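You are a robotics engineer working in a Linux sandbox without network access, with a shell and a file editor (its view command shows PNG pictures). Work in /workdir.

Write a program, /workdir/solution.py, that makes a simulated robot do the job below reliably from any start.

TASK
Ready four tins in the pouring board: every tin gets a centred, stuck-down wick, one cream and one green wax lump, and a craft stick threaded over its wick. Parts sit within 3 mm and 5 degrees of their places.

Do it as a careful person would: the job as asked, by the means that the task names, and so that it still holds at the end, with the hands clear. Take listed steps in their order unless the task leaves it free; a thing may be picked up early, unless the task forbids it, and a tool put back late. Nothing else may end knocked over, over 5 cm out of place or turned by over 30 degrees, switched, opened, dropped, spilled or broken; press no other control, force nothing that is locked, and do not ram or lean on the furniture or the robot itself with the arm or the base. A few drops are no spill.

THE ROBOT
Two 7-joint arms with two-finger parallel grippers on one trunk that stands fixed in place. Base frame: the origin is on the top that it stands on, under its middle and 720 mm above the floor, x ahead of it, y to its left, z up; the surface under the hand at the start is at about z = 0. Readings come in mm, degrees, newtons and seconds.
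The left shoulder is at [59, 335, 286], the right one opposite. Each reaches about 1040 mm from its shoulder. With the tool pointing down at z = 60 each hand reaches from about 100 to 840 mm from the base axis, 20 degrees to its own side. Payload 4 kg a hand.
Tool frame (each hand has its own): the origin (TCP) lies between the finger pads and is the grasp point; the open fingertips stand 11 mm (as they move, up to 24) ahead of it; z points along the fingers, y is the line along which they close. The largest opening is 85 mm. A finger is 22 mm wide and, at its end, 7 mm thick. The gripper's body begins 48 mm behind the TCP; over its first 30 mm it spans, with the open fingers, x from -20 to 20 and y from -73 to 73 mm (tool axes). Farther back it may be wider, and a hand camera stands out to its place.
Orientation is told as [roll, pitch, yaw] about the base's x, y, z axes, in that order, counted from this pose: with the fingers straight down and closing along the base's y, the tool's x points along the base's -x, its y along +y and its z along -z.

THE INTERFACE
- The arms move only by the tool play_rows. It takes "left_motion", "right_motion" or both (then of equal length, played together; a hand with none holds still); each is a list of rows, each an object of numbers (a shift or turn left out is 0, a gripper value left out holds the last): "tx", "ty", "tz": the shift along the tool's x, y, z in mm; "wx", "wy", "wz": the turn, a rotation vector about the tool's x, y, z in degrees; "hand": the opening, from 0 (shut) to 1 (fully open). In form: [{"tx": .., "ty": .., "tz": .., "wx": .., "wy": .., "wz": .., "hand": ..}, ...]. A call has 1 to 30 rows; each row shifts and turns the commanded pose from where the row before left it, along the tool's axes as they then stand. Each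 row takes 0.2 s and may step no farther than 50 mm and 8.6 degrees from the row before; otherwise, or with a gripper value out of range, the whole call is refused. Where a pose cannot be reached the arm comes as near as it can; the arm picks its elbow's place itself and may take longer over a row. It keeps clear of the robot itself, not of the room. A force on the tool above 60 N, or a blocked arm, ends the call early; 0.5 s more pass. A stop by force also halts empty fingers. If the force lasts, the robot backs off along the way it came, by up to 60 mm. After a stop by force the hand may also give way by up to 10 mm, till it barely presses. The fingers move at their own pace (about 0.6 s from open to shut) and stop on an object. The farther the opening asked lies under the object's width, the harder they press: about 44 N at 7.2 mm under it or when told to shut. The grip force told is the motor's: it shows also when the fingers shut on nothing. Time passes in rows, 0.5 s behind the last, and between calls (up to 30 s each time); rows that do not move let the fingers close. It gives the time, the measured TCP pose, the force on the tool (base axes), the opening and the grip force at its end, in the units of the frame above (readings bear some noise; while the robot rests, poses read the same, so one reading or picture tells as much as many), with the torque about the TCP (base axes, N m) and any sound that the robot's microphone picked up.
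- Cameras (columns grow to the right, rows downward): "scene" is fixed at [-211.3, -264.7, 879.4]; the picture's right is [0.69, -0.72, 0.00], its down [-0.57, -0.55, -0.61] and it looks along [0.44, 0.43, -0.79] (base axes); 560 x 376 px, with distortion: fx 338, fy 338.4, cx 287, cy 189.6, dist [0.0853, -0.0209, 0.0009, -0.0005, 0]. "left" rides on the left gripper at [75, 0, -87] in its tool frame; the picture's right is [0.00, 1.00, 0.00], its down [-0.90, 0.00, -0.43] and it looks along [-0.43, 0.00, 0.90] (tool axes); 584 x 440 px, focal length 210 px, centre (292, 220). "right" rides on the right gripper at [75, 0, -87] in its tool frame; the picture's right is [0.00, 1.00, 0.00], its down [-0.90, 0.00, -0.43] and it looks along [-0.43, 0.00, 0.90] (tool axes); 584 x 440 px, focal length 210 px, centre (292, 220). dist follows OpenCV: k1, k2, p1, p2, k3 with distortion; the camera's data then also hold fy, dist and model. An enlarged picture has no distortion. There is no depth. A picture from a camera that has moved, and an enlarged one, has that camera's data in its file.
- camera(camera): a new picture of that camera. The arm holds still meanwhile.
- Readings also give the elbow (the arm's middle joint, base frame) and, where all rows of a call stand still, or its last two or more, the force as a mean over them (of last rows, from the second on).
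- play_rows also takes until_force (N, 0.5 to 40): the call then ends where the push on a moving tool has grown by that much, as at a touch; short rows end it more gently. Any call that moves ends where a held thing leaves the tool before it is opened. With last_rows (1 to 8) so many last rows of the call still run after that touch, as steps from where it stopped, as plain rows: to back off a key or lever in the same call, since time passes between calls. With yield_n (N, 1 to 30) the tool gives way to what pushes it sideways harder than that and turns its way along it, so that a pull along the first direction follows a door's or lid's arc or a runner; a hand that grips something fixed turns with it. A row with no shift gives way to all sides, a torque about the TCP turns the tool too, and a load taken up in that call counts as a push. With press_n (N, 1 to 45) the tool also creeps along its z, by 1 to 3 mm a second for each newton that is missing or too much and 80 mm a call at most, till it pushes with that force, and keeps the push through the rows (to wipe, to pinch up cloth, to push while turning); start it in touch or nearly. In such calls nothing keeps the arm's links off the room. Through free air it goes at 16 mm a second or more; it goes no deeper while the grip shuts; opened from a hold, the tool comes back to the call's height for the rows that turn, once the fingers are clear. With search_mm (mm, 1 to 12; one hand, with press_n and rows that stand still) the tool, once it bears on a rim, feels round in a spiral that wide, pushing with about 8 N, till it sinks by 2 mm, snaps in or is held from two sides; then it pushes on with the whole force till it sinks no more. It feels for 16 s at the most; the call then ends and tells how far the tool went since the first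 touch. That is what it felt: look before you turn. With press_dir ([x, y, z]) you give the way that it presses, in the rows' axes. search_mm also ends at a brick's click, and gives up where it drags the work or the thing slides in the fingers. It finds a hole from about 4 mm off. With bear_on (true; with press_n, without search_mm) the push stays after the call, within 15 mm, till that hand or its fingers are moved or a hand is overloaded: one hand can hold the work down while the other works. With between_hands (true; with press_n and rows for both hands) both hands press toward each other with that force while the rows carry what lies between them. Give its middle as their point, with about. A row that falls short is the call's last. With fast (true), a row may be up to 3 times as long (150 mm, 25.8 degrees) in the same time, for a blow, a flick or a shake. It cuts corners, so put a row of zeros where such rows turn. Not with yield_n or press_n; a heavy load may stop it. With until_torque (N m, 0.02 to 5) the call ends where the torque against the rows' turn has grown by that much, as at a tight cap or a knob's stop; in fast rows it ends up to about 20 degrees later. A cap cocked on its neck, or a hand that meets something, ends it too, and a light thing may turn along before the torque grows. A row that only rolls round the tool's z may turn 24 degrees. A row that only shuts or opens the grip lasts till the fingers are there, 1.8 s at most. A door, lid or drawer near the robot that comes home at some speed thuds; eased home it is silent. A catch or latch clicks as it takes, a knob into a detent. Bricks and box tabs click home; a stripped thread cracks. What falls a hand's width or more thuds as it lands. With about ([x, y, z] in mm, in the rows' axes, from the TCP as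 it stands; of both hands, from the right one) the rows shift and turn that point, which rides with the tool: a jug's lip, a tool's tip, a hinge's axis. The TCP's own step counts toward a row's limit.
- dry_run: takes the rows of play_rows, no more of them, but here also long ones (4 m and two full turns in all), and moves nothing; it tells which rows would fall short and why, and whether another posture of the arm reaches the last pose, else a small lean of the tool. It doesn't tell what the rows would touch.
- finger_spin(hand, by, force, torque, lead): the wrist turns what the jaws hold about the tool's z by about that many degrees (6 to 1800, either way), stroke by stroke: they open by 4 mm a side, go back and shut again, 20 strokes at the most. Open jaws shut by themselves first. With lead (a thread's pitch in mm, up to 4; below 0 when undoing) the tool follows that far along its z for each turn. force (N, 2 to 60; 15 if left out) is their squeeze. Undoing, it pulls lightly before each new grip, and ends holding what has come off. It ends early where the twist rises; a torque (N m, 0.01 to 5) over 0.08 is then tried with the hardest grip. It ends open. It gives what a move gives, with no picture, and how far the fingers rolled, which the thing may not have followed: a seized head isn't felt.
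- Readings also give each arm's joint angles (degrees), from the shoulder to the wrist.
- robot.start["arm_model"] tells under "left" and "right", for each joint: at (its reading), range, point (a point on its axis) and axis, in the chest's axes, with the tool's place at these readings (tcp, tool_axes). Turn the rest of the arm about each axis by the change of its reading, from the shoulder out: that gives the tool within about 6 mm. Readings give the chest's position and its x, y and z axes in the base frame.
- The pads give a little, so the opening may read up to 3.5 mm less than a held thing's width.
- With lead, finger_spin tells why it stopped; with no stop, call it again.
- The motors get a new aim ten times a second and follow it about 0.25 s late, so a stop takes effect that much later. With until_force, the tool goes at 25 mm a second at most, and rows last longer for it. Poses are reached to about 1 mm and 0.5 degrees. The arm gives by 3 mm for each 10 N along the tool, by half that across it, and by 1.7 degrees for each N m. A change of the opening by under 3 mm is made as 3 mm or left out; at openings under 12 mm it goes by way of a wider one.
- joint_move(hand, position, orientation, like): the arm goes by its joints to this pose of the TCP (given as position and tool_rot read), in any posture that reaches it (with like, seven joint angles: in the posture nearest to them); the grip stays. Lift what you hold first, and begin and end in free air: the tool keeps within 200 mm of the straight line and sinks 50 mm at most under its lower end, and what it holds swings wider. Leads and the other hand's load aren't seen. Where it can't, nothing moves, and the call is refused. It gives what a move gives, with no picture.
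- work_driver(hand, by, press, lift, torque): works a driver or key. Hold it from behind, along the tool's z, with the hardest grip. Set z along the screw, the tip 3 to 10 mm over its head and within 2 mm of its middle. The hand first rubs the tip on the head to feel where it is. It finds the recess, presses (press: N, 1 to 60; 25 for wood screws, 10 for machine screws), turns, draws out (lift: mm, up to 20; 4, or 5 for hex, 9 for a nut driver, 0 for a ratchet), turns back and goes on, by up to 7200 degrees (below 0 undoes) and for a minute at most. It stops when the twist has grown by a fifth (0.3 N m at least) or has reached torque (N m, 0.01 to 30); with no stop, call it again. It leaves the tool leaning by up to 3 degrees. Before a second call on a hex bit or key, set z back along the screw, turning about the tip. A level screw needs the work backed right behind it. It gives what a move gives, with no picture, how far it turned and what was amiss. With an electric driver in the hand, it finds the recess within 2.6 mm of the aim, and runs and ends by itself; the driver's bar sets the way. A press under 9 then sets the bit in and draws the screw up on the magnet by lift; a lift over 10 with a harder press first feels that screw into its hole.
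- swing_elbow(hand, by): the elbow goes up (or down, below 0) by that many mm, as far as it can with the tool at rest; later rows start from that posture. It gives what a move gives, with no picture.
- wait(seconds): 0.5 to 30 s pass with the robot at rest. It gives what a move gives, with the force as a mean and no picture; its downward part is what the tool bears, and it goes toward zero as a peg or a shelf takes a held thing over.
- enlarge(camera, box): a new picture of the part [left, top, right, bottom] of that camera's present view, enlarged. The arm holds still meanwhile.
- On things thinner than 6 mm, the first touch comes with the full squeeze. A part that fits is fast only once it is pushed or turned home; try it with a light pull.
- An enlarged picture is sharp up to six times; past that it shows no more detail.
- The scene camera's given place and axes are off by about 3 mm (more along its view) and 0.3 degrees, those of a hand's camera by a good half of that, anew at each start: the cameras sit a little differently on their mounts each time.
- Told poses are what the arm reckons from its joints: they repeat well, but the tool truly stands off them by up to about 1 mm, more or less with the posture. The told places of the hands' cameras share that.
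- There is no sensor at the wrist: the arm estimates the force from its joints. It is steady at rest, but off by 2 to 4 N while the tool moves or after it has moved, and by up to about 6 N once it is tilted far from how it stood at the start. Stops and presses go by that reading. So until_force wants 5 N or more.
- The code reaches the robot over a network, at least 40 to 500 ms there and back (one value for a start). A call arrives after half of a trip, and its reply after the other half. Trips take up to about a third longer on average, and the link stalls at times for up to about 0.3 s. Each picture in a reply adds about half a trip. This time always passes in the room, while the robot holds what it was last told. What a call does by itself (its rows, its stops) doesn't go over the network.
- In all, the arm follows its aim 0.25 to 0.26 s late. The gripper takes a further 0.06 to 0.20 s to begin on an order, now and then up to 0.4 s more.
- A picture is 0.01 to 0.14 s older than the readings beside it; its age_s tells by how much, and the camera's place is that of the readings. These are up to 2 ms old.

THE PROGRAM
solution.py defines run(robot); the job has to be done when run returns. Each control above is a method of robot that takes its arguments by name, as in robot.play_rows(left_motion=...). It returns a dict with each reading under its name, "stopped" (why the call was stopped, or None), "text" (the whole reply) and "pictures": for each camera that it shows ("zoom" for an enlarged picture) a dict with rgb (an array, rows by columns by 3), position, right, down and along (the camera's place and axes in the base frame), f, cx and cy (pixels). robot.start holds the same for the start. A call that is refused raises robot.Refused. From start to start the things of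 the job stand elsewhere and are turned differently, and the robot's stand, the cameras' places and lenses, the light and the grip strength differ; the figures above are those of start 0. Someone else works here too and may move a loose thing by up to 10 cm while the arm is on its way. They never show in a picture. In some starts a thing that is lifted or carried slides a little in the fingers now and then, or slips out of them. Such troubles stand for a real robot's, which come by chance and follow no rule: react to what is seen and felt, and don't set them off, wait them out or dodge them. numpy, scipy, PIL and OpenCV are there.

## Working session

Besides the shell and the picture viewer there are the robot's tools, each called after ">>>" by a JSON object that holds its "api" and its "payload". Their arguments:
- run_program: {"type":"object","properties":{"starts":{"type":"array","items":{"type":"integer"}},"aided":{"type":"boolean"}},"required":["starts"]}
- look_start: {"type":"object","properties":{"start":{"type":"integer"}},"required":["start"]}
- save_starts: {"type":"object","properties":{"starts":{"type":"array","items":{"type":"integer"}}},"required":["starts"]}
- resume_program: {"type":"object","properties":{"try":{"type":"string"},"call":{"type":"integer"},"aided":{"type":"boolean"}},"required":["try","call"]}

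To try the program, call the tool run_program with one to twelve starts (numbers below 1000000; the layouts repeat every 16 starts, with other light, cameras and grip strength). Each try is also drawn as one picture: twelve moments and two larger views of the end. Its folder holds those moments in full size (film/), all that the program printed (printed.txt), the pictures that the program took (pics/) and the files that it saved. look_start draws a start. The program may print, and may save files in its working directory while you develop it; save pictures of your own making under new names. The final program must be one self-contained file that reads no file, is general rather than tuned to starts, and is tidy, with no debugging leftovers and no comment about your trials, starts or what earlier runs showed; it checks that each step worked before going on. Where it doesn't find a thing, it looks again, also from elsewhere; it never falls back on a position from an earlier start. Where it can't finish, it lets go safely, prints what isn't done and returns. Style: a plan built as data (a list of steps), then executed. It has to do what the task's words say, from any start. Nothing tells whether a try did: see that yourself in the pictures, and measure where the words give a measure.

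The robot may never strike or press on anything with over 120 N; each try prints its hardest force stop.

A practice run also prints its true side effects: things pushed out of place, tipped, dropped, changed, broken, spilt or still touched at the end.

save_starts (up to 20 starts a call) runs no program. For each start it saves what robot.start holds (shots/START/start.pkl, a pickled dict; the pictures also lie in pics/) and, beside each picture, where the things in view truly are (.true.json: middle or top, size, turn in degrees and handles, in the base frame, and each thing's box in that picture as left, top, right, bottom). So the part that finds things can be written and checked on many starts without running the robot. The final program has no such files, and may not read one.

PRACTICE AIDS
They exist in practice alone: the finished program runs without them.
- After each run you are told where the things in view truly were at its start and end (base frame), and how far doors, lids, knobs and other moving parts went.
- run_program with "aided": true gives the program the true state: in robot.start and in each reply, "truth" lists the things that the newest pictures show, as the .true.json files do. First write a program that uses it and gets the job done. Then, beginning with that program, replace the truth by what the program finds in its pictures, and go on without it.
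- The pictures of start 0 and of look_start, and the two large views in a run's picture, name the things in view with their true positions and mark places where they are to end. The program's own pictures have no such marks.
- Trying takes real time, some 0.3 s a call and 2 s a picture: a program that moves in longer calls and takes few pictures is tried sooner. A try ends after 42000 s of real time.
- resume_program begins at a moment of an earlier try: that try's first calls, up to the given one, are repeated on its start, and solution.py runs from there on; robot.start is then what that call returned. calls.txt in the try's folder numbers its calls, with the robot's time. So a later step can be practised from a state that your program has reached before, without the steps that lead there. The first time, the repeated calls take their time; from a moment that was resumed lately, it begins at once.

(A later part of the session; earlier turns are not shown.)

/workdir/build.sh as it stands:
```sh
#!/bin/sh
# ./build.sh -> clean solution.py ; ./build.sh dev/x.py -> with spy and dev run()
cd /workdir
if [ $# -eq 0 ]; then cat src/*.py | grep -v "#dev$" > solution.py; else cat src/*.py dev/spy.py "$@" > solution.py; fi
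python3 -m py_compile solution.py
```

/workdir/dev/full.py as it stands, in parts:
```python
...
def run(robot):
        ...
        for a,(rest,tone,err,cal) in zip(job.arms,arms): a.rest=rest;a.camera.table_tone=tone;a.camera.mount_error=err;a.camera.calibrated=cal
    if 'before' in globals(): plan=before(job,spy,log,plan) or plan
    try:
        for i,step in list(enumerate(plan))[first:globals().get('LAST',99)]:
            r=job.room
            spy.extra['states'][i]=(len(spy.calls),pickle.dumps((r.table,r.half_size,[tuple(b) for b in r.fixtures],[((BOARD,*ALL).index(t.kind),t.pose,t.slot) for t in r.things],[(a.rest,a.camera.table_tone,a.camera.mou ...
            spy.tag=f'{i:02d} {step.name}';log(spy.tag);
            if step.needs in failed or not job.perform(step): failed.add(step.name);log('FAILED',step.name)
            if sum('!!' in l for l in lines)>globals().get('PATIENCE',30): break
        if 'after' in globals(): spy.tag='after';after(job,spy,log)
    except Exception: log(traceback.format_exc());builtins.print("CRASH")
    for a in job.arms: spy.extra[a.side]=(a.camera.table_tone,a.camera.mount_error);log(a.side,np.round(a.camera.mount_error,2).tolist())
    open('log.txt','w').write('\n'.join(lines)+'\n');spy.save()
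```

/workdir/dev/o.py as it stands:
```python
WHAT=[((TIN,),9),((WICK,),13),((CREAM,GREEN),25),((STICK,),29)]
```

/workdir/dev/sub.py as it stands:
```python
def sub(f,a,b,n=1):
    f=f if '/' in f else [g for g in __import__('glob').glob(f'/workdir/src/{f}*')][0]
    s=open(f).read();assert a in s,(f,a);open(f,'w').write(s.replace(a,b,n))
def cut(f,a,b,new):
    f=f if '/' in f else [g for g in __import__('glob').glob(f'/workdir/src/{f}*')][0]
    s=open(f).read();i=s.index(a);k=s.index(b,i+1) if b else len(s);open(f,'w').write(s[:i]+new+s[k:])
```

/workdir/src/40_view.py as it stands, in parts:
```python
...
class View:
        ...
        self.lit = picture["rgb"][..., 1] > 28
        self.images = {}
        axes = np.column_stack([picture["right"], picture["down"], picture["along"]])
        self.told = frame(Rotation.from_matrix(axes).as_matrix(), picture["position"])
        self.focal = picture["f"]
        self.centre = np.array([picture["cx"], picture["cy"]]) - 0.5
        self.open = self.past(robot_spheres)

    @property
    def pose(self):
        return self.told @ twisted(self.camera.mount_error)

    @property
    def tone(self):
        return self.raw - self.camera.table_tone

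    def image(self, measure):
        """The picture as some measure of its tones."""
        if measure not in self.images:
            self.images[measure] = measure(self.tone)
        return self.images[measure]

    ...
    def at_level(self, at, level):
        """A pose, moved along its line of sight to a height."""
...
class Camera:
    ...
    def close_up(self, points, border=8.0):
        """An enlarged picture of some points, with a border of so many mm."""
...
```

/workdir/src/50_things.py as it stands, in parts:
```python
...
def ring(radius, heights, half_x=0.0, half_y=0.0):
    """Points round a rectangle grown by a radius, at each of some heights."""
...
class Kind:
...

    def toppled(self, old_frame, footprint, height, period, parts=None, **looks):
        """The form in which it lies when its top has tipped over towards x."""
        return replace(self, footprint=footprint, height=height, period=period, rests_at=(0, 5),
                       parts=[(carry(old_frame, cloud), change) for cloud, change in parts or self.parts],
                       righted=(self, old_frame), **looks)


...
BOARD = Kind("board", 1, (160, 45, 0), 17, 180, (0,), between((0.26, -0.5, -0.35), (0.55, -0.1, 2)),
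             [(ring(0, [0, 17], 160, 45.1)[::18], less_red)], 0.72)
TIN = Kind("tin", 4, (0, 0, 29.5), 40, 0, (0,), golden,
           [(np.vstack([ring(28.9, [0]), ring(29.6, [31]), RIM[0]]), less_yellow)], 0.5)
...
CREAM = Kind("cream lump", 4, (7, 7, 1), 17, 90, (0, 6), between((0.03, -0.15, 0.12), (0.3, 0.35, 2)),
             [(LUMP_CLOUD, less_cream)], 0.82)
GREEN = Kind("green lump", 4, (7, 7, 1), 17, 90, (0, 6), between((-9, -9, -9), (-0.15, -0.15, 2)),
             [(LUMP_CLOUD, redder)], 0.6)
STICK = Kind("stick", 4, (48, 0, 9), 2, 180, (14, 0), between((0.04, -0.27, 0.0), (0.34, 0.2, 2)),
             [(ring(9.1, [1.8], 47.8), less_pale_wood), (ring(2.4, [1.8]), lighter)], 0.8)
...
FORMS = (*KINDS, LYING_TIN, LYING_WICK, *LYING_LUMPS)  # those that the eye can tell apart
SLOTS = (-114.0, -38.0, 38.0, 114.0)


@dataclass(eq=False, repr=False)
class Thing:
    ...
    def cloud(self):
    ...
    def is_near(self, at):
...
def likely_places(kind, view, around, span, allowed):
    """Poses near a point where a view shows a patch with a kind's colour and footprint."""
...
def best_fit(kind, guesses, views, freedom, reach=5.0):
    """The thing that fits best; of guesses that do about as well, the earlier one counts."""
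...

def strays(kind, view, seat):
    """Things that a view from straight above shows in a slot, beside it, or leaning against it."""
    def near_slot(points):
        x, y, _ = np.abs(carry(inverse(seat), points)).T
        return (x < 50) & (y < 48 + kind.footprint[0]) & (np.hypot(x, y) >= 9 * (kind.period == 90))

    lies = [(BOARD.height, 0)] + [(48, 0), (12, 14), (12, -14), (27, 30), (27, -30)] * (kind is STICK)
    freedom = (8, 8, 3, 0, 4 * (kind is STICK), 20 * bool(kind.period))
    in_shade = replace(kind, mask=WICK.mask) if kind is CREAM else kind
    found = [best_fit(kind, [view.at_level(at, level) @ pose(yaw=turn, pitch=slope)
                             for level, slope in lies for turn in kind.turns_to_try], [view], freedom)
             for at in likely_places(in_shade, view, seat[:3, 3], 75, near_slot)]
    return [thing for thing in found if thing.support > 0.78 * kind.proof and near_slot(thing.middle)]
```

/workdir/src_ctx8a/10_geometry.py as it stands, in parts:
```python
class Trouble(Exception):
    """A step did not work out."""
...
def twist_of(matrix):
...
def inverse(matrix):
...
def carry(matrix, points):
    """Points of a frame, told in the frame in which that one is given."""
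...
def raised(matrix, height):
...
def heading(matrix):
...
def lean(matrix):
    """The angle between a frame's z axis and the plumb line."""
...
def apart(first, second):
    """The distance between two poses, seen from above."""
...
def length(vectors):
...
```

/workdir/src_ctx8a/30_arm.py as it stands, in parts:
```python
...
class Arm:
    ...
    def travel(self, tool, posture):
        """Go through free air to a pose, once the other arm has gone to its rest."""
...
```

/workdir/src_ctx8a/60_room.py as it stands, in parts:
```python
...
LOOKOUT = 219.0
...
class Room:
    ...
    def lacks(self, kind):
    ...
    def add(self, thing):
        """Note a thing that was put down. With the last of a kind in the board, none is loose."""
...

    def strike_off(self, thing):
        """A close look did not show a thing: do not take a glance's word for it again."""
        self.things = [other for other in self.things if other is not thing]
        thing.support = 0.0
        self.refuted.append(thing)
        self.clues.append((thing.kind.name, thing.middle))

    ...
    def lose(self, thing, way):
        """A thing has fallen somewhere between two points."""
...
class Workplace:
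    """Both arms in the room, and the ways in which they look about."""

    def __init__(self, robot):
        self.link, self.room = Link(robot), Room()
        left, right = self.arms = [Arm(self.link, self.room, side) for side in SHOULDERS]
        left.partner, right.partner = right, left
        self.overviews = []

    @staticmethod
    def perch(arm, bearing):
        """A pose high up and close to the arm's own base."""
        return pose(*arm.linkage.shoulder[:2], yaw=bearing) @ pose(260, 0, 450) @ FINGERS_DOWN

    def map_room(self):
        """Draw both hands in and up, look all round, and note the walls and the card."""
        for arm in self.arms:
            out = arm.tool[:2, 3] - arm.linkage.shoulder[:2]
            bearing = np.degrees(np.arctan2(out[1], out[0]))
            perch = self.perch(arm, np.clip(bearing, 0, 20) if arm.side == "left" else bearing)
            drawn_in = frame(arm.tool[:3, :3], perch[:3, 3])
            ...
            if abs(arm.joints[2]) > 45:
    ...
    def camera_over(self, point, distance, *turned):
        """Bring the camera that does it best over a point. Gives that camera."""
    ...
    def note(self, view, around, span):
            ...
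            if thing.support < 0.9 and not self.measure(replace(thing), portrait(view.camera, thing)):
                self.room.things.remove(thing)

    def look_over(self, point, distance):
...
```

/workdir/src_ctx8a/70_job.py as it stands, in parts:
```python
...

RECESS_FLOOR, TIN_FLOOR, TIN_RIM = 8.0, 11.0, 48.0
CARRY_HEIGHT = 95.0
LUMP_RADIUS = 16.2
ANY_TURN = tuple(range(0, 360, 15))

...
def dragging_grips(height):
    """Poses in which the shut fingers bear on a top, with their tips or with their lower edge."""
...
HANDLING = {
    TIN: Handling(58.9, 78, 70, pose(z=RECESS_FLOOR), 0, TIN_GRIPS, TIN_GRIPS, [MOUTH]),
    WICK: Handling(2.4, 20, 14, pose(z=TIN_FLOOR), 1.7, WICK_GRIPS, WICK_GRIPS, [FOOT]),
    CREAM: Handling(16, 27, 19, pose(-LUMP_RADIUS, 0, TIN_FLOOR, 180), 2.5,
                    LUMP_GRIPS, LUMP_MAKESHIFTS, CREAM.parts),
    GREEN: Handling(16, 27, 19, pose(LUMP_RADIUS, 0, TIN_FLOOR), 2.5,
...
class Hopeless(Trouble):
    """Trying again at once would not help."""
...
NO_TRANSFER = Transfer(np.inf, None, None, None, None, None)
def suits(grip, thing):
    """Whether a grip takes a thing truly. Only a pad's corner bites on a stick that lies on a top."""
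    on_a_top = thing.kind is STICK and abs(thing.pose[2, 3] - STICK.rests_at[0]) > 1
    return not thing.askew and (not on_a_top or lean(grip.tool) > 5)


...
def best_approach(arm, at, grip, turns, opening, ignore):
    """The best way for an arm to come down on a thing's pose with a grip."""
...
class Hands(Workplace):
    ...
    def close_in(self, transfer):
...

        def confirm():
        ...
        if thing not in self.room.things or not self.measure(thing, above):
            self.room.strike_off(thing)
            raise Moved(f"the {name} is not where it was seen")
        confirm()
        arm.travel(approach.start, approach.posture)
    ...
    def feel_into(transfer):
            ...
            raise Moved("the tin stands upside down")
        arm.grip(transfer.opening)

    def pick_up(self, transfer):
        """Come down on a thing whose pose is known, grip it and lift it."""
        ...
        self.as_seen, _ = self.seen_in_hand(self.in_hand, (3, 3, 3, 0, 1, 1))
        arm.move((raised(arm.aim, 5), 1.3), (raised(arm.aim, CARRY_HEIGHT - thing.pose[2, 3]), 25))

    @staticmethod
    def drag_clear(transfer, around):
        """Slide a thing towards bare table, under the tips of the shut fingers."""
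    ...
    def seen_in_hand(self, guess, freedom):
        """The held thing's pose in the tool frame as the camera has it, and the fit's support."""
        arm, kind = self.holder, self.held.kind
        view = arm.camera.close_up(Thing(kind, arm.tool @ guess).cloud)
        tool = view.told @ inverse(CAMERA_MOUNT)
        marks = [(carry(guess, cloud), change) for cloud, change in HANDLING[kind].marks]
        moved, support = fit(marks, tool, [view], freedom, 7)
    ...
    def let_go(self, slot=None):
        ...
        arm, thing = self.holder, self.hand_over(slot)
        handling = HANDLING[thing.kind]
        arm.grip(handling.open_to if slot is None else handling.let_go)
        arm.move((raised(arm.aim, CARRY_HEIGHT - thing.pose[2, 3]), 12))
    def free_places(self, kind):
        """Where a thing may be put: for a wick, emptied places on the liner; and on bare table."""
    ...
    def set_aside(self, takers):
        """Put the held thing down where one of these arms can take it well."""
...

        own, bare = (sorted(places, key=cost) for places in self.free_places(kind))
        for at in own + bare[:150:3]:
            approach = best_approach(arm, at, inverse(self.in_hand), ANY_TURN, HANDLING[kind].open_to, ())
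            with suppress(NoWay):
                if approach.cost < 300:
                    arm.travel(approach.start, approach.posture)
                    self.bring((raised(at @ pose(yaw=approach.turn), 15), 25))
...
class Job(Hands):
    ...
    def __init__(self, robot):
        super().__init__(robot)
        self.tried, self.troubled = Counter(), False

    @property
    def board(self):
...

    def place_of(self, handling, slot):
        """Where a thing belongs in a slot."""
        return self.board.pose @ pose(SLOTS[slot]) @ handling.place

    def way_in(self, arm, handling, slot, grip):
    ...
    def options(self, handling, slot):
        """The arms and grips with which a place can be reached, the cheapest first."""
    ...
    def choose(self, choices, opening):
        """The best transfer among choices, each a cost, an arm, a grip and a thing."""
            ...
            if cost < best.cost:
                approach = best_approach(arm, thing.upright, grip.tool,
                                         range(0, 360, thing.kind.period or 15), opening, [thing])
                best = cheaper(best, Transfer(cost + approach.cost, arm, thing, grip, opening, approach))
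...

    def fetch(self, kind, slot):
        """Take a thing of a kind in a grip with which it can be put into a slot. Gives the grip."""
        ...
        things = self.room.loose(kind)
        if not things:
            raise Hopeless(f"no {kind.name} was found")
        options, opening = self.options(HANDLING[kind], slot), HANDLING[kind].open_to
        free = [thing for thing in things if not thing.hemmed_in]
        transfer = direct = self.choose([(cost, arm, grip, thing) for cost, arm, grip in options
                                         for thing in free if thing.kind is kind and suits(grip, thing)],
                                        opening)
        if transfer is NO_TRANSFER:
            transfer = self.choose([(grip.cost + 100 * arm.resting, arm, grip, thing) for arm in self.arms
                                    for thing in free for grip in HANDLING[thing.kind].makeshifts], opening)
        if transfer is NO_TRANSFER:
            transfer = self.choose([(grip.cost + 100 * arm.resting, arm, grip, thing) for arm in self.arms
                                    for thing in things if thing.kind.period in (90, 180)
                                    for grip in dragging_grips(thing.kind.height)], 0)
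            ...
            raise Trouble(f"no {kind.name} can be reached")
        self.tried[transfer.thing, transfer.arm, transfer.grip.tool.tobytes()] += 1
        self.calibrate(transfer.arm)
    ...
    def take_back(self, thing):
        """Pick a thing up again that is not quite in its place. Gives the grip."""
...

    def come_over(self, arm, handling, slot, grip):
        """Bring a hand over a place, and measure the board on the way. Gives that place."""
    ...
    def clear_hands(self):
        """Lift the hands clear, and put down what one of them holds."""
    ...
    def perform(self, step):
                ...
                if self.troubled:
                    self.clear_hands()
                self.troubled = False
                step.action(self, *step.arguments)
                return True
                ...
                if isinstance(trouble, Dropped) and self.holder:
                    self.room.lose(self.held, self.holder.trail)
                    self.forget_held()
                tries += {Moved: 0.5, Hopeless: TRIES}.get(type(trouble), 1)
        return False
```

View /workdir/pics/m.png

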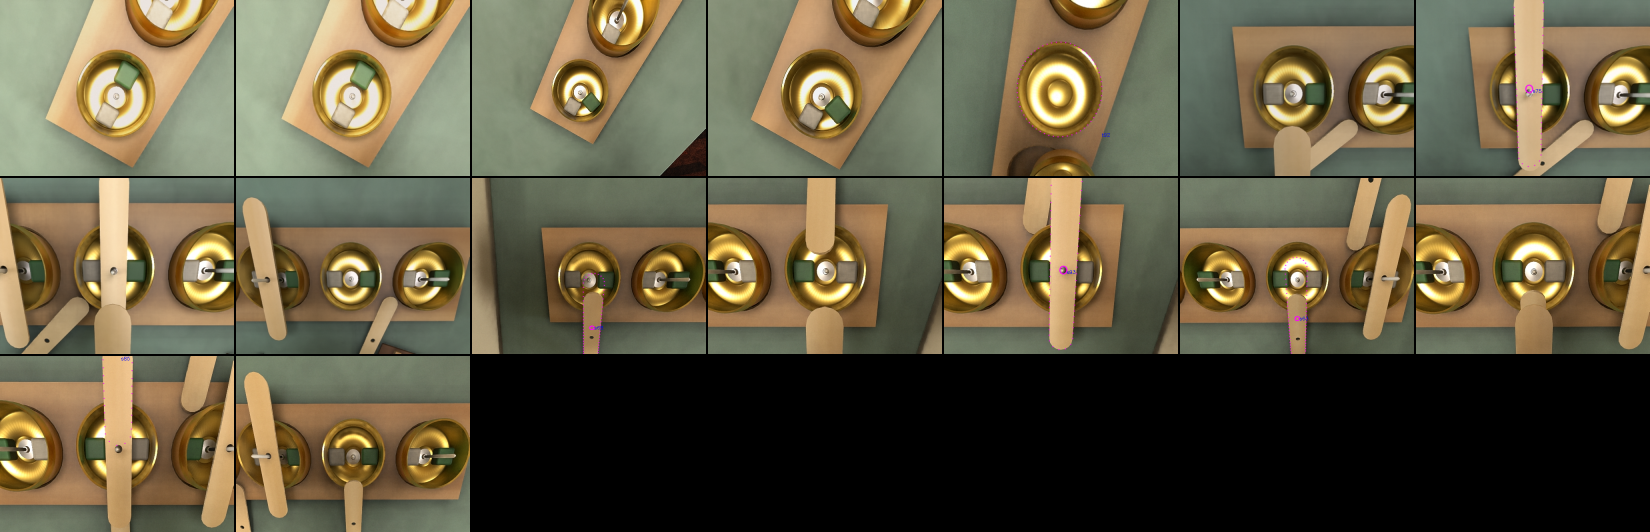

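```bash
cd /workdir; python3 - <<'E'
exec(open('dev/sub.py').read())
cut('50','def strays(',None,'''def strays(kind, view, seat):
    """Things that a view from straight above shows in a slot, beside it, or leaning against it."""
    def near_slot(points):
        x, y, _ = np.abs(carry(inverse(seat), points)).T
        return (x < 50) & (y < 48 + kind.footprint[0])

    lies = [(BOARD.height, 0)] + [(TIN_RIM, 0), (12, 14), (12, -14), (27, 30), (27, -30)] * (kind is STICK)
    places = [[view.at_level(at, level) @ pose(pitch=slope) for level, slope in lies]
              for at in likely_places(kind, view, seat[:3, 3], 75, near_slot)]
    if kind in (CREAM, GREEN):
        places += [[seat @ pose(yaw=yaw) @ pose(LUMP_RADIUS, 0, TIN_FLOOR)] for yaw in range(0, 360, 20)]
    freedom = (8, 8, 3, 0, 4 * (kind is STICK), 20 * bool(kind.period))
    found = [best_fit(kind, [at @ pose(yaw=turn) for at in poses for turn in kind.turns_to_try], [view], freedom)
             for poses in places]
    return [thing for thing in found if thing.support > (0.5 if kind is TIN else 0.65) and near_slot(thing.middle)]
''')
sub('70','''RECESS_FLOOR, TIN_FLOOR, TIN_RIM = 8.0, 11.0, 48.0
CARRY_HEIGHT = 95.0
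LUMP_RADIUS = 16.2
''','''CARRY_HEIGHT = 95.0
''')
sub('50','''SLOTS = (-114.0, -38.0, 38.0, 114.0)
''','''SLOTS = (-114.0, -38.0, 38.0, 114.0)
RECESS_FLOOR, TIN_FLOOR, TIN_RIM = 8.0, 11.0, 48.0
LUMP_RADIUS = 16.2
''')
# ---- job
sub('70','''        self.tried, self.troubled = Counter(), False
''','''        self.tried, self.troubled = Counter(), False
        self.suspects = []
''')
cut('70','''        free = [thing for thing in things if not thing.hemmed_in]
        transfer = direct''','''        self.tried[transfer.thing''','''        direct = self.choose([(cost, arm, grip, thing) for cost, arm, grip in options
                              for thing in things if thing.kind is kind and suits(grip, thing)], opening)
        transfer = self.makeshift(things) if direct is NO_TRANSFER else direct
        if transfer is NO_TRANSFER:
            for thing in things:
                self.room.strike_off(thing)
            self.suspect(kind, [thing.middle for thing in things])
            raise Trouble(f"no {kind.name} can be reached")
''')
sub('70','''    return not thing.askew and (not on_a_top''','''    return not (thing.askew or thing.hemmed_in) and (not on_a_top''')
sub('70','''    def fetch(self, kind, slot):''','''    def makeshift(self, things):
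        """The best transfer by which one of these things can be set aside or, failing that, dragged."""
        def choices(pairs):
            return [(grip.cost + 100 * arm.resting, arm, grip, thing) for thing, grip in pairs for arm in self.arms]

        transfer = self.choose(choices((thing, grip) for thing in things if not thing.hemmed_in
                                       for grip in HANDLING[thing.kind].makeshifts), HANDLING[things[0].kind].open_to)
        if transfer is NO_TRANSFER:
            transfer = self.choose(choices((thing, grip) for thing in things if thing.kind.period in (90, 180)
                                           for grip in dragging_grips(thing.kind.height)), 0)
        return transfer

    def fetch(self, kind, slot):''')
sub('70','''        if not things:
            raise Hopeless(f"no {kind.name} was found")''','''        if not things:
            self.suspect(kind, [self.board.middle])
            raise Hopeless(f"no {kind.name} was found")''')
sub('70','''    def place_of(self, handling, slot):
        """Where a thing belongs in a slot."""
        return self.board.pose @ pose(SLOTS[slot]) @ handling.place
''','''    def seat(self, slot):
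        return self.board.pose @ pose(SLOTS[slot])

    def place_of(self, handling, slot):
        """Where a thing belongs in a slot."""
        return self.seat(slot) @ handling.place
''')
sub('70','''        handling = HANDLING[thing.kind]
        cost, arm, grip = self.options(handling, thing.slot)[0]''','''        handling = HANDLING[thing.kind]._replace(place=inverse(self.seat(thing.slot)) @ thing.upright)
        cost, arm, grip = self.options(handling, thing.slot)[0]''')
sub('70','''    def come_over(self, arm, handling, slot, grip):''','''    def suspect(self, kind, points):
        """Plan some looks into the slots near these points, where a thing may have fallen."""
        near = [slot for slot in range(len(SLOTS))
                if length((np.array(points) - self.seat(slot)[:3, 3])[:, :2]).min() < 130]
        self.suspects += itertools.product([kind], (LOOKOUT, LOOKOUT + 40, LOOKOUT + 20), near)

    def clear_board(self):
        """Take off the board what has fallen on it."""
        while self.suspects:
            kind, distance, slot = self.suspects.pop(0)
            if self.room.lacks(kind):
                seat = self.seat(slot)
                camera = self.camera_over(seat[:3, 3], distance, heading(seat), (0, 30, -30, 180, 150, -150))
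                view = camera.close_up(carry(seat, ring(55, [0], 0, 2 * kind.footprint[0])), kind.height / 2)
                found = [thing for thing in strays(kind, view, seat) if not self.room.accounts_for(thing)]
                if found:
                    self.remove_stray(max(found, key=lambda thing: thing.support), slot, view)

    def remove_stray(self, thing, slot, view):
        """Bring a thing from the board to the table. Only a tin that fell into a recess may stay."""
        kind, seat = thing.kind, self.seat(slot)
        x, y, _ = carry(inverse(seat), thing.middle)
        if np.hypot(x, y) < (5 if kind in (TIN, STICK) else 25):
            yaw = np.degrees(np.arctan2(y, x)) if kind.period == 90 else heading(inverse(seat) @ thing.pose)
            thing.pose, thing.slot = seat @ pose(x, y, HANDLING[kind].place[2, 3], yaw), slot
            if kind is TIN:
                return self.room.add(thing)
            self.take_back(thing)
        else:
            if kind is not STICK:
                thing.pose, thing.hemmed_in = view.at_level(thing.pose, BOARD.height), kind.period == 90
            transfer = self.makeshift([thing])
            if transfer is NO_TRANSFER:
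                raise Trouble(f"the {kind.name} on the board cannot be reached")
            self.reach_for(transfer)
            if not transfer.opening:
                return self.drag_clear(transfer, view)
            self.pick_up(transfer)
        return self.set_aside(self.arms)

    def come_over(self, arm, handling, slot, grip):''')
sub('70','''        arm.grip(transfer.opening)
        arm.travel(approach.start, approach.posture)
        self.pick_up(transfer)''','''        self.reach_for(transfer)
        self.pick_up(transfer)''')
sub('70','''    @staticmethod
    def feel_into(transfer):''','''    @staticmethod
    def reach_for(transfer):
        transfer.arm.grip(transfer.opening)
        transfer.arm.travel(transfer.approach.start, transfer.approach.posture)

    @staticmethod
    def feel_into(transfer):''')
sub('70','''        self.room.things.remove(thing)
        form, form_frame''','''        self.room.remove(thing)
        form, form_frame''')
sub('70','''(raised(arm.aim, CARRY_HEIGHT - thing.pose[2, 3]), 25))

    @staticmethod''','''(raised(arm.aim, CARRY_HEIGHT - thing.cloud[:, 2].min()), 25))

    @staticmethod''')
sub('60','''    def strike_off(self, thing):
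        """A close look did not show a thing: do not take a glance's word for it again."""
        self.things = [other for other in self.things if other is not thing]
''','''    def accounts_for(self, seen):
        """Whether something seen on the board is one of the things that were put there."""
        return any(thing.is_near(seen.pose) if thing.kind is seen.kind
                   else seen.kind is not STICK and thing.kind is not TIN and apart(thing.pose, seen.pose) < 9
                   for thing in self.things if thing.slot is not None)

    def remove(self, thing):
        self.things = [other for other in self.things if other is not thing]

    def strike_off(self, thing):
        """A close look did not show a thing: do not take a glance's word for it again."""
        self.remove(thing)
''')
sub('70','''            self.room.strike_off(thing)
            raise Trouble(f"the {kind.name} is not seen in its place")''','''            self.room.strike_off(thing)
            self.suspect(kind, [thing.middle])
            raise Trouble(f"the {kind.name} is not seen in its place")''')
sub('70','''                    self.clear_hands()
                self.troubled = False''','''                    self.clear_hands()
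                    self.clear_board()
                self.troubled = False''')
sub('70','''                    self.room.lose(self.held, self.holder.trail)
''','''                    self.room.lose(self.held, self.holder.trail)
                    self.suspect(self.held.kind.as_made, np.linspace(*self.holder.trail, 20))
''')
sub('50','''    def toppled(self, old_frame''','''    @property
    def as_made(self):
        """The form that stands the right way up."""
        return self.righted[0].as_made if self.righted else self

    def toppled(self, old_frame''')
# a toppled thing is set down only where it can be righted
sub('70','''        own, bare = (sorted(places, key=cost) for places in self.free_places(kind))
        for at in own + bare[:150:3]:
            approach = best_approach(arm, at, inverse(self.in_hand), ANY_TURN, HANDLING[kind].open_to, ())
            with suppress(NoWay):
                if approach.cost < 300:
''','''        def can_right(at):
            return any(best_approach(other, at, grip.tool, kind.like_turns, opening, ()).cost < 250
                       for other in self.arms for grip in HANDLING[kind].makeshifts if lean(grip.tool) > 25)

        own, bare = (sorted(places, key=cost) for places in self.free_places(kind))
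        for at in own + bare[:150:3]:
            approach = best_approach(arm, at, inverse(self.in_hand), ANY_TURN, opening, ())
            with suppress(NoWay):
                if approach.cost < 300 and (not kind.righted or can_right(at @ pose(yaw=approach.turn))):
''')
sub('70','''        arm, kind = self.holder, self.held.kind

        def cost(at):''','''        arm, kind = self.holder, self.held.kind
        opening = HANDLING[kind].open_to

        def cost(at):''')
sub('70','''                approach = best_approach(arm, thing.upright, grip.tool,
                                         range(0, 360, thing.kind.period or 15), opening, [thing])''','''                approach = best_approach(arm, thing.upright, grip.tool, thing.kind.like_turns, opening, [thing])''')
sub('50','''    @property
    def as_made(self):''','''    @property
    def like_turns(self):
        return range(0, 360, self.period or 15)

    @property
    def as_made(self):''')
E
python3 dev/stray.py 050_226:4:2 050_230:4:2 050_230:3:4 050_226:3:5 2>&1 | tail -10 | cut -c1-3000; python3 -c "
import re
s=open('/workdir/dev/spy.py').read()
s=s.replace(\"cv2.imencode('.png', p['rgb'])\",\"cv2.imencode('.jpg', p['rgb'], [1, 96])\")
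open('/workdir/dev/spy.py','w').write(s)"; ./build.sh dev/full.py dev/onboard.py dev/o.py
```

```text
226 c331 c | 226 c354 c 96T[18,-1,17] | 226 c372 c 93T[14,0,15] | 226 c428 c 91T[16,0,16] 71T[-38,-21,32] | 226 c476 c 90T[17,0,15] | 226 c524 c 87T[18,0,17] 71T[-38,-22,32] | 226 c602 c 77T[32,-20,34] | 226 c3187 c 97T[18,-1,18] | 226 c3205 c 88T[18,-1,15] 77f[4,16,14] | 226 c3257 c 87T[18,-1,16] | 226 c3309 c 86T[18,-1,16] 76f[3,15,15] | 226 c3361 c 86T[18,-1,16] 79f[3,16,16] | 230 c329 c | 230 c356 c 83T[-16,-1,13] | 230 c374 c 66T[-14,-34,27] | 230 c402 c 78T[-16,0,17] MISS[[-14, -35, 25]] | 230 c725 c 75T[48,-25,28] | 230 c1739 c 80T[-16,-1,18] | 230 c1762 c 66T[-16,-1,18] | 230 c1781 c 75T[-16,0,17] | 230 c1808 c 78T[-17,0,19] | 230 c1812 c 79f[17,-1,9] 73T[-17,0,20] | 230 c1816 c 80T[-17,0,19] 74f[17,-1,10] | 230 c1820 c 77T[-17,0,18] 77f[17,-1,9] | 230 c329 g | 230 c374 g | 230 c725 g | 230 c1762 g 89T[18,0,14] | 230 c1808 g 97f[18,0,11] | 230 c1816 g 90f[18,0,12] | 226 c331 g | 226 c404 g | 226 c524 g 86f[18,0,16] | 226 c3191 g 83f[18,-1,17] 76T[3,15,20] | 226 c3309 g 85f[18,-1,17] MISS[[1, 15, 19]]
```

```bash
cd /workdir; python3 - <<'E'
exec(open('dev/sub.py').read())
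sub('70','''            if kind is not STICK:
                thing.pose, thing.hemmed_in = view.at_level(thing.pose, BOARD.height), kind.period == 90
''','''            thing.pose = raised(thing.pose, -4) if kind is STICK else view.at_level(thing.pose, BOARD.height)
            thing.hemmed_in = kind.period == 90
''')
sub('70','''        x, y, _ = carry(inverse(seat), thing.middle)
''','''        x, y, _ = carry(inverse(seat), thing.middle)
        print("STRAY", kind.name, slot, np.int32(twist_of(inverse(seat) @ thing.pose)), round(thing.support, 2))  #dev
''')
sub('dev/full.py',"            if sum('!!' in l","            if len(failed)>globals().get('FAILS',99): break\n            if sum('!!' in l")
E
echo 'FAILS=0' >> dev/o.py; ./build.sh dev/full.py dev/onboard.py dev/o.py; rm runs/050*/spy.pkl; rm -rf runs/050*/pics
```

```text
(no output)
```

>>> {"api": "run_program", "payload": {"starts": [224,225,226,227,228,229,230,231], "aided": true}}

```text
start 224: the program ran to its end; ended at 744 s after 450 calls; force stops 0; side effects: none; picture: runs/051_start224/film.png
truly, at the start (base frame, mm): pouring board middle [521.0, 112.0, 9.0], turned -15.0 degrees; small gold tin middle [133.0, 421.0, 20.0], turned -128.0 degrees; sticky-footed wick middle [101.0, -23.0, 37.0], turned 15.0 degrees; soy wax lump middle [375.0, 516.0, 15.0], turned -88.0 degrees; green wax lump middle [336.0, 650.0, 9.0], turned 132.0 degrees; drilled craft stick middle [431.0, -57.0, 15.0], turned -60.0 degrees; small gold tin middle [166.0, 244.0, 20.0], turned 22.0 degrees; sticky-footed wick middle [113.0, -68.0, 37.0], turned 15.0 degrees; soy wax lump middle [434.0, 355.0, 9.0], turned -87.0 degrees; drilled craft stick middle [455.0, -99.0, 15.0], turned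 -60.0 degrees; small gold tin middle [287.0, 152.0, 20.0], turned -23.0 degrees; sticky-footed wick middle [125.0, -112.0, 37.0], turned 15.0 degrees; soy wax lump middle [479.0, 350.0, 9.0], turned -80.0 degrees; drilled craft stick middle [479.0, -140.0, 15.0], turned -60.0 degrees; small gold tin middle [328.0, 254.0, 20.0], turned -51.0 degrees; sticky-footed wick middle [136.0, -157.0, 37.0], turned 15.0 degrees
truly, at the end (base frame, mm): pouring board middle [520.0, 112.0, 9.0], turned -15.0 degrees; small gold tin middle [630.0, 82.0, 28.0], turned 89.0 degrees; sticky-footed wick middle [101.0, -23.0, 37.0], turned 15.0 degrees; soy wax lump middle [375.0, 516.0, 15.0], turned -88.0 degrees; green wax lump middle [336.0, 650.0, 9.0], turned 132.0 degrees; drilled craft stick middle [431.0, -57.0, 15.0], turned -60.0 degrees; small gold tin middle [484.0, 122.0, 28.0], turned 67.0 degrees; sticky-footed wick middle [113.0, -68.0, 37.0], turned 15.0 degrees; soy wax lump middle [434.0, 355.0, 9.0], turned -87.0 degrees; green wax lump middle [167.0, 588.0, 9.0], turned 108.0 degrees; drilled craft stick middle [455.0, -99.0, 15.0], turned -60.0 degrees; small gold tin middle [558.0, 102.0, 28.0], turned -76.0 degrees; sticky-footed wick middle [125.0, -112.0, 37.0], turned 15.0 degrees; soy wax lump middle [479.0, 350.0, 9.0], turned -80.0 degrees; drilled craft stick middle [479.0, -140.0, 15.0], turned -60.0 degrees; small gold tin middle [411.0, 142.0, 28.0], turned -81.0 degrees

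start 225: the program ran to its end; ended at 1181 s after 626 calls; force stops 0; side effects: none; picture: runs/051_start225/film.png
truly, at the start (base frame, mm): pouring board middle [393.0, 220.0, 9.0], turned -30.0 degrees; small gold tin middle [798.0, 402.0, 20.0], turned -14.0 degrees; sticky-footed wick middle [205.0, 207.0, 37.0], turned -72.0 degrees; soy wax lump middle [424.0, 455.0, 9.0], turned -88.0 degrees; green wax lump middle [600.0, 423.0, 9.0], turned -163.0 degrees; drilled craft stick middle [324.0, 69.0, 15.0], turned -129.0 degrees; small gold tin middle [612.0, 534.0, 20.0], turned -9.0 degrees; sticky-footed wick middle [162.0, 193.0, 37.0], turned -72.0 degrees; soy wax lump middle [587.0, 687.0, 9.0], turned -123.0 degrees; green wax lump middle [713.0, 527.0, 15.0], turned 174.0 degrees; drilled craft stick middle [294.0, 32.0, 15.0], turned -129.0 degrees; small gold tin middle [616.0, 307.0, 20.0], turned -87.0 degrees; sticky-footed wick middle [118.0, 179.0, 37.0], turned -72.0 degrees; soy wax lump middle [493.0, 536.0, 9.0], turned -170.0 degrees; green wax lump middle [767.0, 513.0, 15.0], turned -26.0 degrees; drilled craft stick middle [263.0, -5.0, 15.0], turned -129.0 degrees
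truly, at the end (base frame, mm): pouring board middle [393.0, 221.0, 9.0], turned -30.0 degrees; small gold tin middle [295.0, 279.0, 28.0], turned -165.0 degrees; sticky-footed wick middle [360.0, 241.0, 44.0], turned -43.0 degrees; soy wax lump middle [424.0, 455.0, 9.0], turned -88.0 degrees; green wax lump middle [600.0, 423.0, 9.0], turned -163.0 degrees; drilled craft stick middle [324.0, 69.0, 15.0], turned -129.0 degrees; small gold tin middle [360.0, 240.0, 28.0], turned -99.0 degrees; sticky-footed wick middle [492.0, 163.0, 45.0], turned 33.0 degrees; green wax lump middle [713.0, 527.0, 15.0], turned 174.0 degrees; drilled craft stick middle [294.0, 32.0, 15.0], turned -129.0 degrees; small gold tin middle [426.0, 202.0, 28.0], turned -147.0 degrees; sticky-footed wick middle [424.0, 188.0, 38.0], turned 34.0 degrees; soy wax lump middle [493.0, 536.0, 9.0], turned -170.0 degrees; green wax lump middle [767.0, 513.0, 15.0], turned -26.0 degrees; drilled craft stick middle [263.0, -5.0, 15.0], turned -129.0 degrees; small gold tin middle [492.0, 164.0, 28.0], turned -93.0 degrees

start 226: the program ran to its end; ended at 1586 s after 729 calls; force stops 0; side effects: none; picture: runs/051_start226/film.png
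truly, at the start (base frame, mm): pouring board middle [271.0, 374.0, 9.0], turned 48.0 degrees; small gold tin middle [433.0, 253.0, 20.0], turned -30.0 degrees; sticky-footed wick middle [260.0, 180.0, 37.0], turned -51.0 degrees; soy wax lump middle [684.0, 699.0, 9.0], turned 23.0 degrees; green wax lump middle [354.0, 330.0, 9.0], turned -104.0 degrees; drilled craft stick middle [390.0, 50.0, 15.0], turned -136.0 degrees; small gold tin middle [584.0, 748.0, 20.0], turned -122.0 degrees; sticky-footed wick middle [224.0, 151.0, 37.0], turned -51.0 degrees; soy wax lump middle [606.0, 453.0, 9.0], turned 139.0 degrees; green wax lump middle [584.0, 581.0, 9.0], turned -132.0 degrees; drilled craft stick middle [355.0, 17.0, 15.0], turned -136.0 degrees; small gold tin middle [412.0, 141.0, 20.0], turned -169.0 degrees; sticky-footed wick middle [188.0, 122.0, 37.0], turned -51.0 degrees; soy wax lump middle [516.0, 461.0, 9.0], turned 77.0 degrees; green wax lump middle [702.0, 358.0, 9.0], turned 99.0 degrees; drilled craft stick middle [321.0, -16.0, 15.0], turned -136.0 degrees
truly, at the end (base frame, mm): pouring board middle [275.0, 376.0, 9.0], turned 48.0 degrees; soy wax lump middle [281.0, 321.0, 25.0], turned -89.0 degrees; green wax lump middle [354.0, 330.0, 9.0], turned -104.0 degrees; drilled craft stick middle [390.0, 50.0, 15.0], turned -136.0 degrees; small gold tin middle [198.0, 292.0, 28.0], turned 90.0 degrees; green wax lump middle [584.0, 581.0, 9.0], turned -132.0 degrees; drilled craft stick middle [355.0, 17.0, 15.0], turned -136.0 degrees; small gold tin middle [300.0, 404.0, 28.0], turned 179.0 degrees; sticky-footed wick middle [249.0, 348.0, 44.0], turned -34.0 degrees; green wax lump middle [702.0, 358.0, 9.0], turned 99.0 degrees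; drilled craft stick middle [321.0, -16.0, 15.0], turned -136.0 degrees; small gold tin middle [249.0, 348.0, 28.0], turned -57.0 degrees; sticky-footed wick middle [198.0, 293.0, 44.0], turned 47.0 degrees; soy wax lump middle [261.0, 360.0, 19.0], turned -42.0 degrees; green wax lump middle [729.0, 449.0, 9.0], turned 176.0 degrees; drilled craft stick middle [286.0, -49.0, 15.0], turned -136.0 degrees

start 227: the program ran to its end; ended at 1512 s after 884 calls; force stops 1, the hardest at 60 N; side effects: none; picture: runs/051_start227/film.png
truly, at the start (base frame, mm): pouring board middle [254.0, 109.0, 9.0], turned 174.0 degrees; small gold tin middle [30.0, 541.0, 20.0], turned -79.0 degrees; sticky-footed wick middle [139.0, 0.0, 37.0], turned 14.0 degrees; soy wax lump middle [466.0, 509.0, 9.0], turned 116.0 degrees; green wax lump middle [434.0, 345.0, 9.0], turned -66.0 degrees; drilled craft stick middle [372.0, -20.0, 15.0], turned -115.0 degrees; small gold tin middle [371.0, 277.0, 20.0], turned -82.0 degrees; sticky-footed wick middle [151.0, -45.0, 37.0], turned 14.0 degrees; green wax lump middle [286.0, 296.0, 9.0], turned -4.0 degrees; drilled craft stick middle [352.0, -63.0, 15.0], turned -115.0 degrees; small gold tin middle [376.0, 419.0, 20.0], turned -18.0 degrees; sticky-footed wick middle [162.0, -89.0, 37.0], turned 14.0 degrees; soy wax lump middle [474.0, 277.0, 9.0], turned -70.0 degrees; drilled craft stick middle [332.0, -107.0, 15.0], turned -115.0 degrees; small gold tin middle [400.0, 712.0, 20.0], turned -26.0 degrees; sticky-footed wick middle [173.0, -134.0, 37.0], turned 14.0 degrees
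truly, at the end (base frame, mm): pouring board middle [254.0, 109.0, 9.0], turned 174.0 degrees; small gold tin middle [367.0, 97.0, 28.0], turned -100.0 degrees; drilled craft stick middle [260.0, 27.0, 18.0], turned -96.0 degrees; small gold tin middle [140.0, 122.0, 28.0], turned -89.0 degrees; drilled craft stick middle [140.0, 121.0, 49.0], turned -6.0 degrees; small gold tin middle [216.0, 114.0, 28.0], turned -100.0 degrees; green wax lump middle [384.0, 95.0, 19.0], turned -7.0 degrees; drilled craft stick middle [292.0, 105.0, 49.0], turned -6.0 degrees; small gold tin middle [292.0, 105.0, 28.0], turned 163.0 degrees; drilled craft stick middle [217.0, 114.0, 49.0], turned -6.0 degrees

start 228: the program ran to its end; ended at 455 s after 316 calls; force stops 0; side effects: none; picture: runs/051_start228/film.png
truly, at the start (base frame, mm): pouring board middle [268.0, 118.0, 9.0], turned 30.0 degrees; small gold tin middle [127.0, 478.0, 20.0], turned 42.0 degrees; sticky-footed wick middle [240.0, -114.0, 37.0], turned 5.0 degrees; soy wax lump middle [501.0, 192.0, 9.0], turned 107.0 degrees; green wax lump middle [303.0, 642.0, 9.0], turned -104.0 degrees; drilled craft stick middle [469.0, -144.0, 15.0], turned -119.0 degrees; small gold tin middle [461.0, 376.0, 20.0], turned 91.0 degrees; sticky-footed wick middle [244.0, -159.0, 37.0], turned 5.0 degrees; soy wax lump middle [154.0, 672.0, 9.0], turned -15.0 degrees; green wax lump middle [458.0, 446.0, 9.0], turned -68.0 degrees; drilled craft stick middle [445.0, -186.0, 15.0], turned -119.0 degrees; small gold tin middle [271.0, 369.0, 20.0], turned 113.0 degrees; sticky-footed wick middle [247.0, -205.0, 37.0], turned 5.0 degrees; soy wax lump middle [376.0, 551.0, 15.0], turned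 -92.0 degrees; green wax lump middle [450.0, 311.0, 9.0], turned 58.0 degrees; drilled craft stick middle [422.0, -228.0, 15.0], turned -119.0 degrees
truly, at the end (base frame, mm): pouring board middle [268.0, 118.0, 9.0], turned 29.0 degrees; small gold tin middle [301.0, 136.0, 28.0], turned 60.0 degrees; sticky-footed wick middle [240.0, -114.0, 37.0], turned 5.0 degrees; soy wax lump middle [501.0, 192.0, 9.0], turned 107.0 degrees; drilled craft stick middle [469.0, -144.0, 15.0], turned -119.0 degrees; small gold tin middle [367.0, 174.0, 28.0], turned 50.0 degrees; sticky-footed wick middle [244.0, -159.0, 37.0], turned 5.0 degrees; soy wax lump middle [154.0, 672.0, 9.0], turned -15.0 degrees; green wax lump middle [458.0, 446.0, 9.0], turned -68.0 degrees; drilled craft stick middle [445.0, -186.0, 15.0], turned -119.0 degrees; small gold tin middle [235.0, 99.0, 28.0], turned 102.0 degrees; sticky-footed wick middle [247.0, -205.0, 37.0], turned 5.0 degrees; soy wax lump middle [376.0, 551.0, 15.0], turned -92.0 degrees; green wax lump middle [450.0, 311.0, 9.0], turned 58.0 degrees; drilled craft stick middle [422.0, -228.0, 15.0], turned -119.0 degrees; small gold tin middle [169.0, 61.0, 28.0], turned 3.0 degrees

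start 229: the program ran to its end; ended at 711 s after 499 calls; force stops 0; side effects: none; picture: runs/051_start229/film.png
truly, at the start (base frame, mm): pouring board middle [456.0, 387.0, 9.0], turned 31.0 degrees; small gold tin middle [471.0, 594.0, 20.0], turned -48.0 degrees; sticky-footed wick middle [235.0, 251.0, 37.0], turned -17.0 degrees; soy wax lump middle [798.0, 645.0, 15.0], turned -51.0 degrees; green wax lump middle [803.0, 564.0, 15.0], turned -123.0 degrees; drilled craft stick middle [439.0, 107.0, 15.0], turned -138.0 degrees; small gold tin middle [627.0, 533.0, 20.0], turned -112.0 degrees; sticky-footed wick middle [221.0, 208.0, 37.0], turned -17.0 degrees; soy wax lump middle [691.0, 321.0, 9.0], turned -59.0 degrees; green wax lump middle [575.0, 598.0, 9.0], turned -115.0 degrees; drilled craft stick middle [403.0, 75.0, 15.0], turned -138.0 degrees; small gold tin middle [748.0, 525.0, 20.0], turned -33.0 degrees; sticky-footed wick middle [208.0, 164.0, 37.0], turned -17.0 degrees; soy wax lump middle [941.0, 661.0, 9.0], turned 117.0 degrees; green wax lump middle [681.0, 444.0, 9.0], turned 75.0 degrees; drilled craft stick middle [367.0, 43.0, 15.0], turned -138.0 degrees
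truly, at the end (base frame, mm): pouring board middle [456.0, 387.0, 9.0], turned 31.0 degrees; small gold tin middle [489.0, 407.0, 28.0], turned -63.0 degrees; sticky-footed wick middle [555.0, 445.0, 45.0], turned -77.0 degrees; soy wax lump middle [798.0, 645.0, 15.0], turned -51.0 degrees; green wax lump middle [803.0, 564.0, 15.0], turned -123.0 degrees; drilled craft stick middle [439.0, 107.0, 15.0], turned -138.0 degrees; small gold tin middle [554.0, 446.0, 28.0], turned -126.0 degrees; sticky-footed wick middle [489.0, 407.0, 44.0], turned 58.0 degrees; soy wax lump middle [691.0, 321.0, 9.0], turned -59.0 degrees; green wax lump middle [575.0, 598.0, 9.0], turned -115.0 degrees; drilled craft stick middle [403.0, 75.0, 15.0], turned -138.0 degrees; small gold tin middle [423.0, 368.0, 28.0], turned -92.0 degrees; sticky-footed wick middle [424.0, 368.0, 44.0], turned 0.0 degrees; soy wax lump middle [941.0, 661.0, 9.0], turned 117.0 degrees; green wax lump middle [681.0, 444.0, 9.0], turned 75.0 degrees; small gold tin middle [358.0, 329.0, 28.0], turned -137.0 degrees

start 230: the program ran to its end; ended at 734 s after 472 calls; force stops 0; side effects: none; picture: runs/051_start230/film.png
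truly, at the start (base frame, mm): pouring board middle [270.0, 11.0, 9.0], turned -79.0 degrees; small gold tin middle [351.0, 556.0, 20.0], turned -33.0 degrees; soy wax lump middle [160.0, 120.0, 9.0], turned 53.0 degrees; green wax lump middle [168.0, 382.0, 9.0], turned 41.0 degrees; drilled craft stick middle [357.0, -262.0, 15.0], turned -53.0 degrees; small gold tin middle [543.0, -42.0, 20.0], turned -69.0 degrees; sticky-footed wick middle [193.0, -271.0, 37.0], turned 29.0 degrees; soy wax lump middle [441.0, -7.0, 9.0], turned -113.0 degrees; green wax lump middle [249.0, 298.0, 9.0], turned -172.0 degrees; drilled craft stick middle [386.0, -301.0, 15.0], turned -53.0 degrees; small gold tin middle [375.0, 284.0, 20.0], turned 117.0 degrees; sticky-footed wick middle [215.0, -312.0, 37.0], turned 29.0 degrees; soy wax lump middle [488.0, 370.0, 9.0], turned 19.0 degrees; green wax lump middle [286.0, 356.0, 15.0], turned 175.0 degrees; drilled craft stick middle [415.0, -339.0, 15.0], turned -53.0 degrees; small gold tin middle [571.0, 60.0, 20.0], turned 164.0 degrees
truly, at the end (base frame, mm): pouring board middle [270.0, 10.0, 9.0], turned -79.0 degrees; small gold tin middle [292.0, -102.0, 28.0], turned -67.0 degrees; green wax lump middle [168.0, 382.0, 9.0], turned 41.0 degrees; drilled craft stick middle [357.0, -262.0, 15.0], turned -53.0 degrees; small gold tin middle [277.0, -27.0, 28.0], turned -42.0 degrees; sticky-footed wick middle [277.0, -27.0, 44.0], turned 29.0 degrees; soy wax lump middle [224.0, 54.0, 25.0], turned -13.0 degrees; green wax lump middle [249.0, 298.0, 9.0], turned -172.0 degrees; drilled craft stick middle [386.0, -301.0, 15.0], turned -53.0 degrees; small gold tin middle [262.0, 48.0, 28.0], turned 128.0 degrees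; soy wax lump middle [267.0, -72.0, 26.0], turned 53.0 degrees; green wax lump middle [286.0, 356.0, 15.0], turned 175.0 degrees; drilled craft stick middle [415.0, -339.0, 15.0], turned -53.0 degrees; small gold tin middle [247.0, 122.0, 28.0], turned -170.0 degrees; sticky-footed wick middle [291.0, -102.0, 45.0], turned -22.0 degrees; green wax lump middle [387.0, 480.0, 9.0], turned -177.0 degrees

start 231: the program ran to its end; ended at 1307 s after 780 calls; force stops 0; side effects: none; picture: runs/051_start231/film.png
truly, at the start (base frame, mm): pouring board middle [514.0, 52.0, 9.0], turned -37.0 degrees; small gold tin middle [400.0, 418.0, 20.0], turned 170.0 degrees; sticky-footed wick middle [204.0, 274.0, 37.0], turned -59.0 degrees; soy wax lump middle [464.0, 347.0, 9.0], turned 37.0 degrees; green wax lump middle [699.0, 423.0, 9.0], turned -132.0 degrees; drilled craft stick middle [280.0, 136.0, 15.0], turned -140.0 degrees; small gold tin middle [657.0, 239.0, 20.0], turned -72.0 degrees; sticky-footed wick middle [164.0, 250.0, 37.0], turned -59.0 degrees; soy wax lump middle [687.0, 488.0, 9.0], turned 38.0 degrees; green wax lump middle [643.0, 433.0, 9.0], turned -175.0 degrees; drilled craft stick middle [243.0, 105.0, 15.0], turned -140.0 degrees; small gold tin middle [535.0, 363.0, 20.0], turned -139.0 degrees; sticky-footed wick middle [125.0, 226.0, 37.0], turned -59.0 degrees; soy wax lump middle [510.0, 479.0, 9.0], turned -49.0 degrees; green wax lump middle [529.0, 172.0, 9.0], turned -151.0 degrees; drilled craft stick middle [206.0, 74.0, 15.0], turned -140.0 degrees
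truly, at the end (base frame, mm): pouring board middle [514.0, 53.0, 9.0], turned -37.0 degrees; small gold tin middle [483.0, 76.0, 28.0], turned 73.0 degrees; sticky-footed wick middle [604.0, -17.0, 45.0], turned -166.0 degrees; green wax lump middle [470.0, 86.0, 20.0], turned -127.0 degrees; drilled craft stick middle [605.0, -16.0, 49.0], turned 143.0 degrees; small gold tin middle [604.0, -16.0, 28.0], turned -139.0 degrees; soy wax lump middle [437.0, 112.0, 20.0], turned -37.0 degrees; drilled craft stick middle [423.0, 122.0, 49.0], turned -37.0 degrees; small gold tin middle [544.0, 30.0, 28.0], turned -177.0 degrees; sticky-footed wick middle [423.0, 122.0, 44.0], turned -112.0 degrees; soy wax lump middle [497.0, 66.0, 20.0], turned -127.0 degrees; drilled craft stick middle [484.0, 77.0, 49.0], turned 143.0 degrees; small gold tin middle [423.0, 122.0, 28.0], turned 125.0 degrees; sticky-footed wick middle [484.0, 77.0, 45.0], turned -109.0 degrees; green wax lump middle [410.0, 132.0, 19.0], turned -37.0 degrees; drilled craft stick middle [544.0, 30.0, 49.0], turned -37.0 degrees
```

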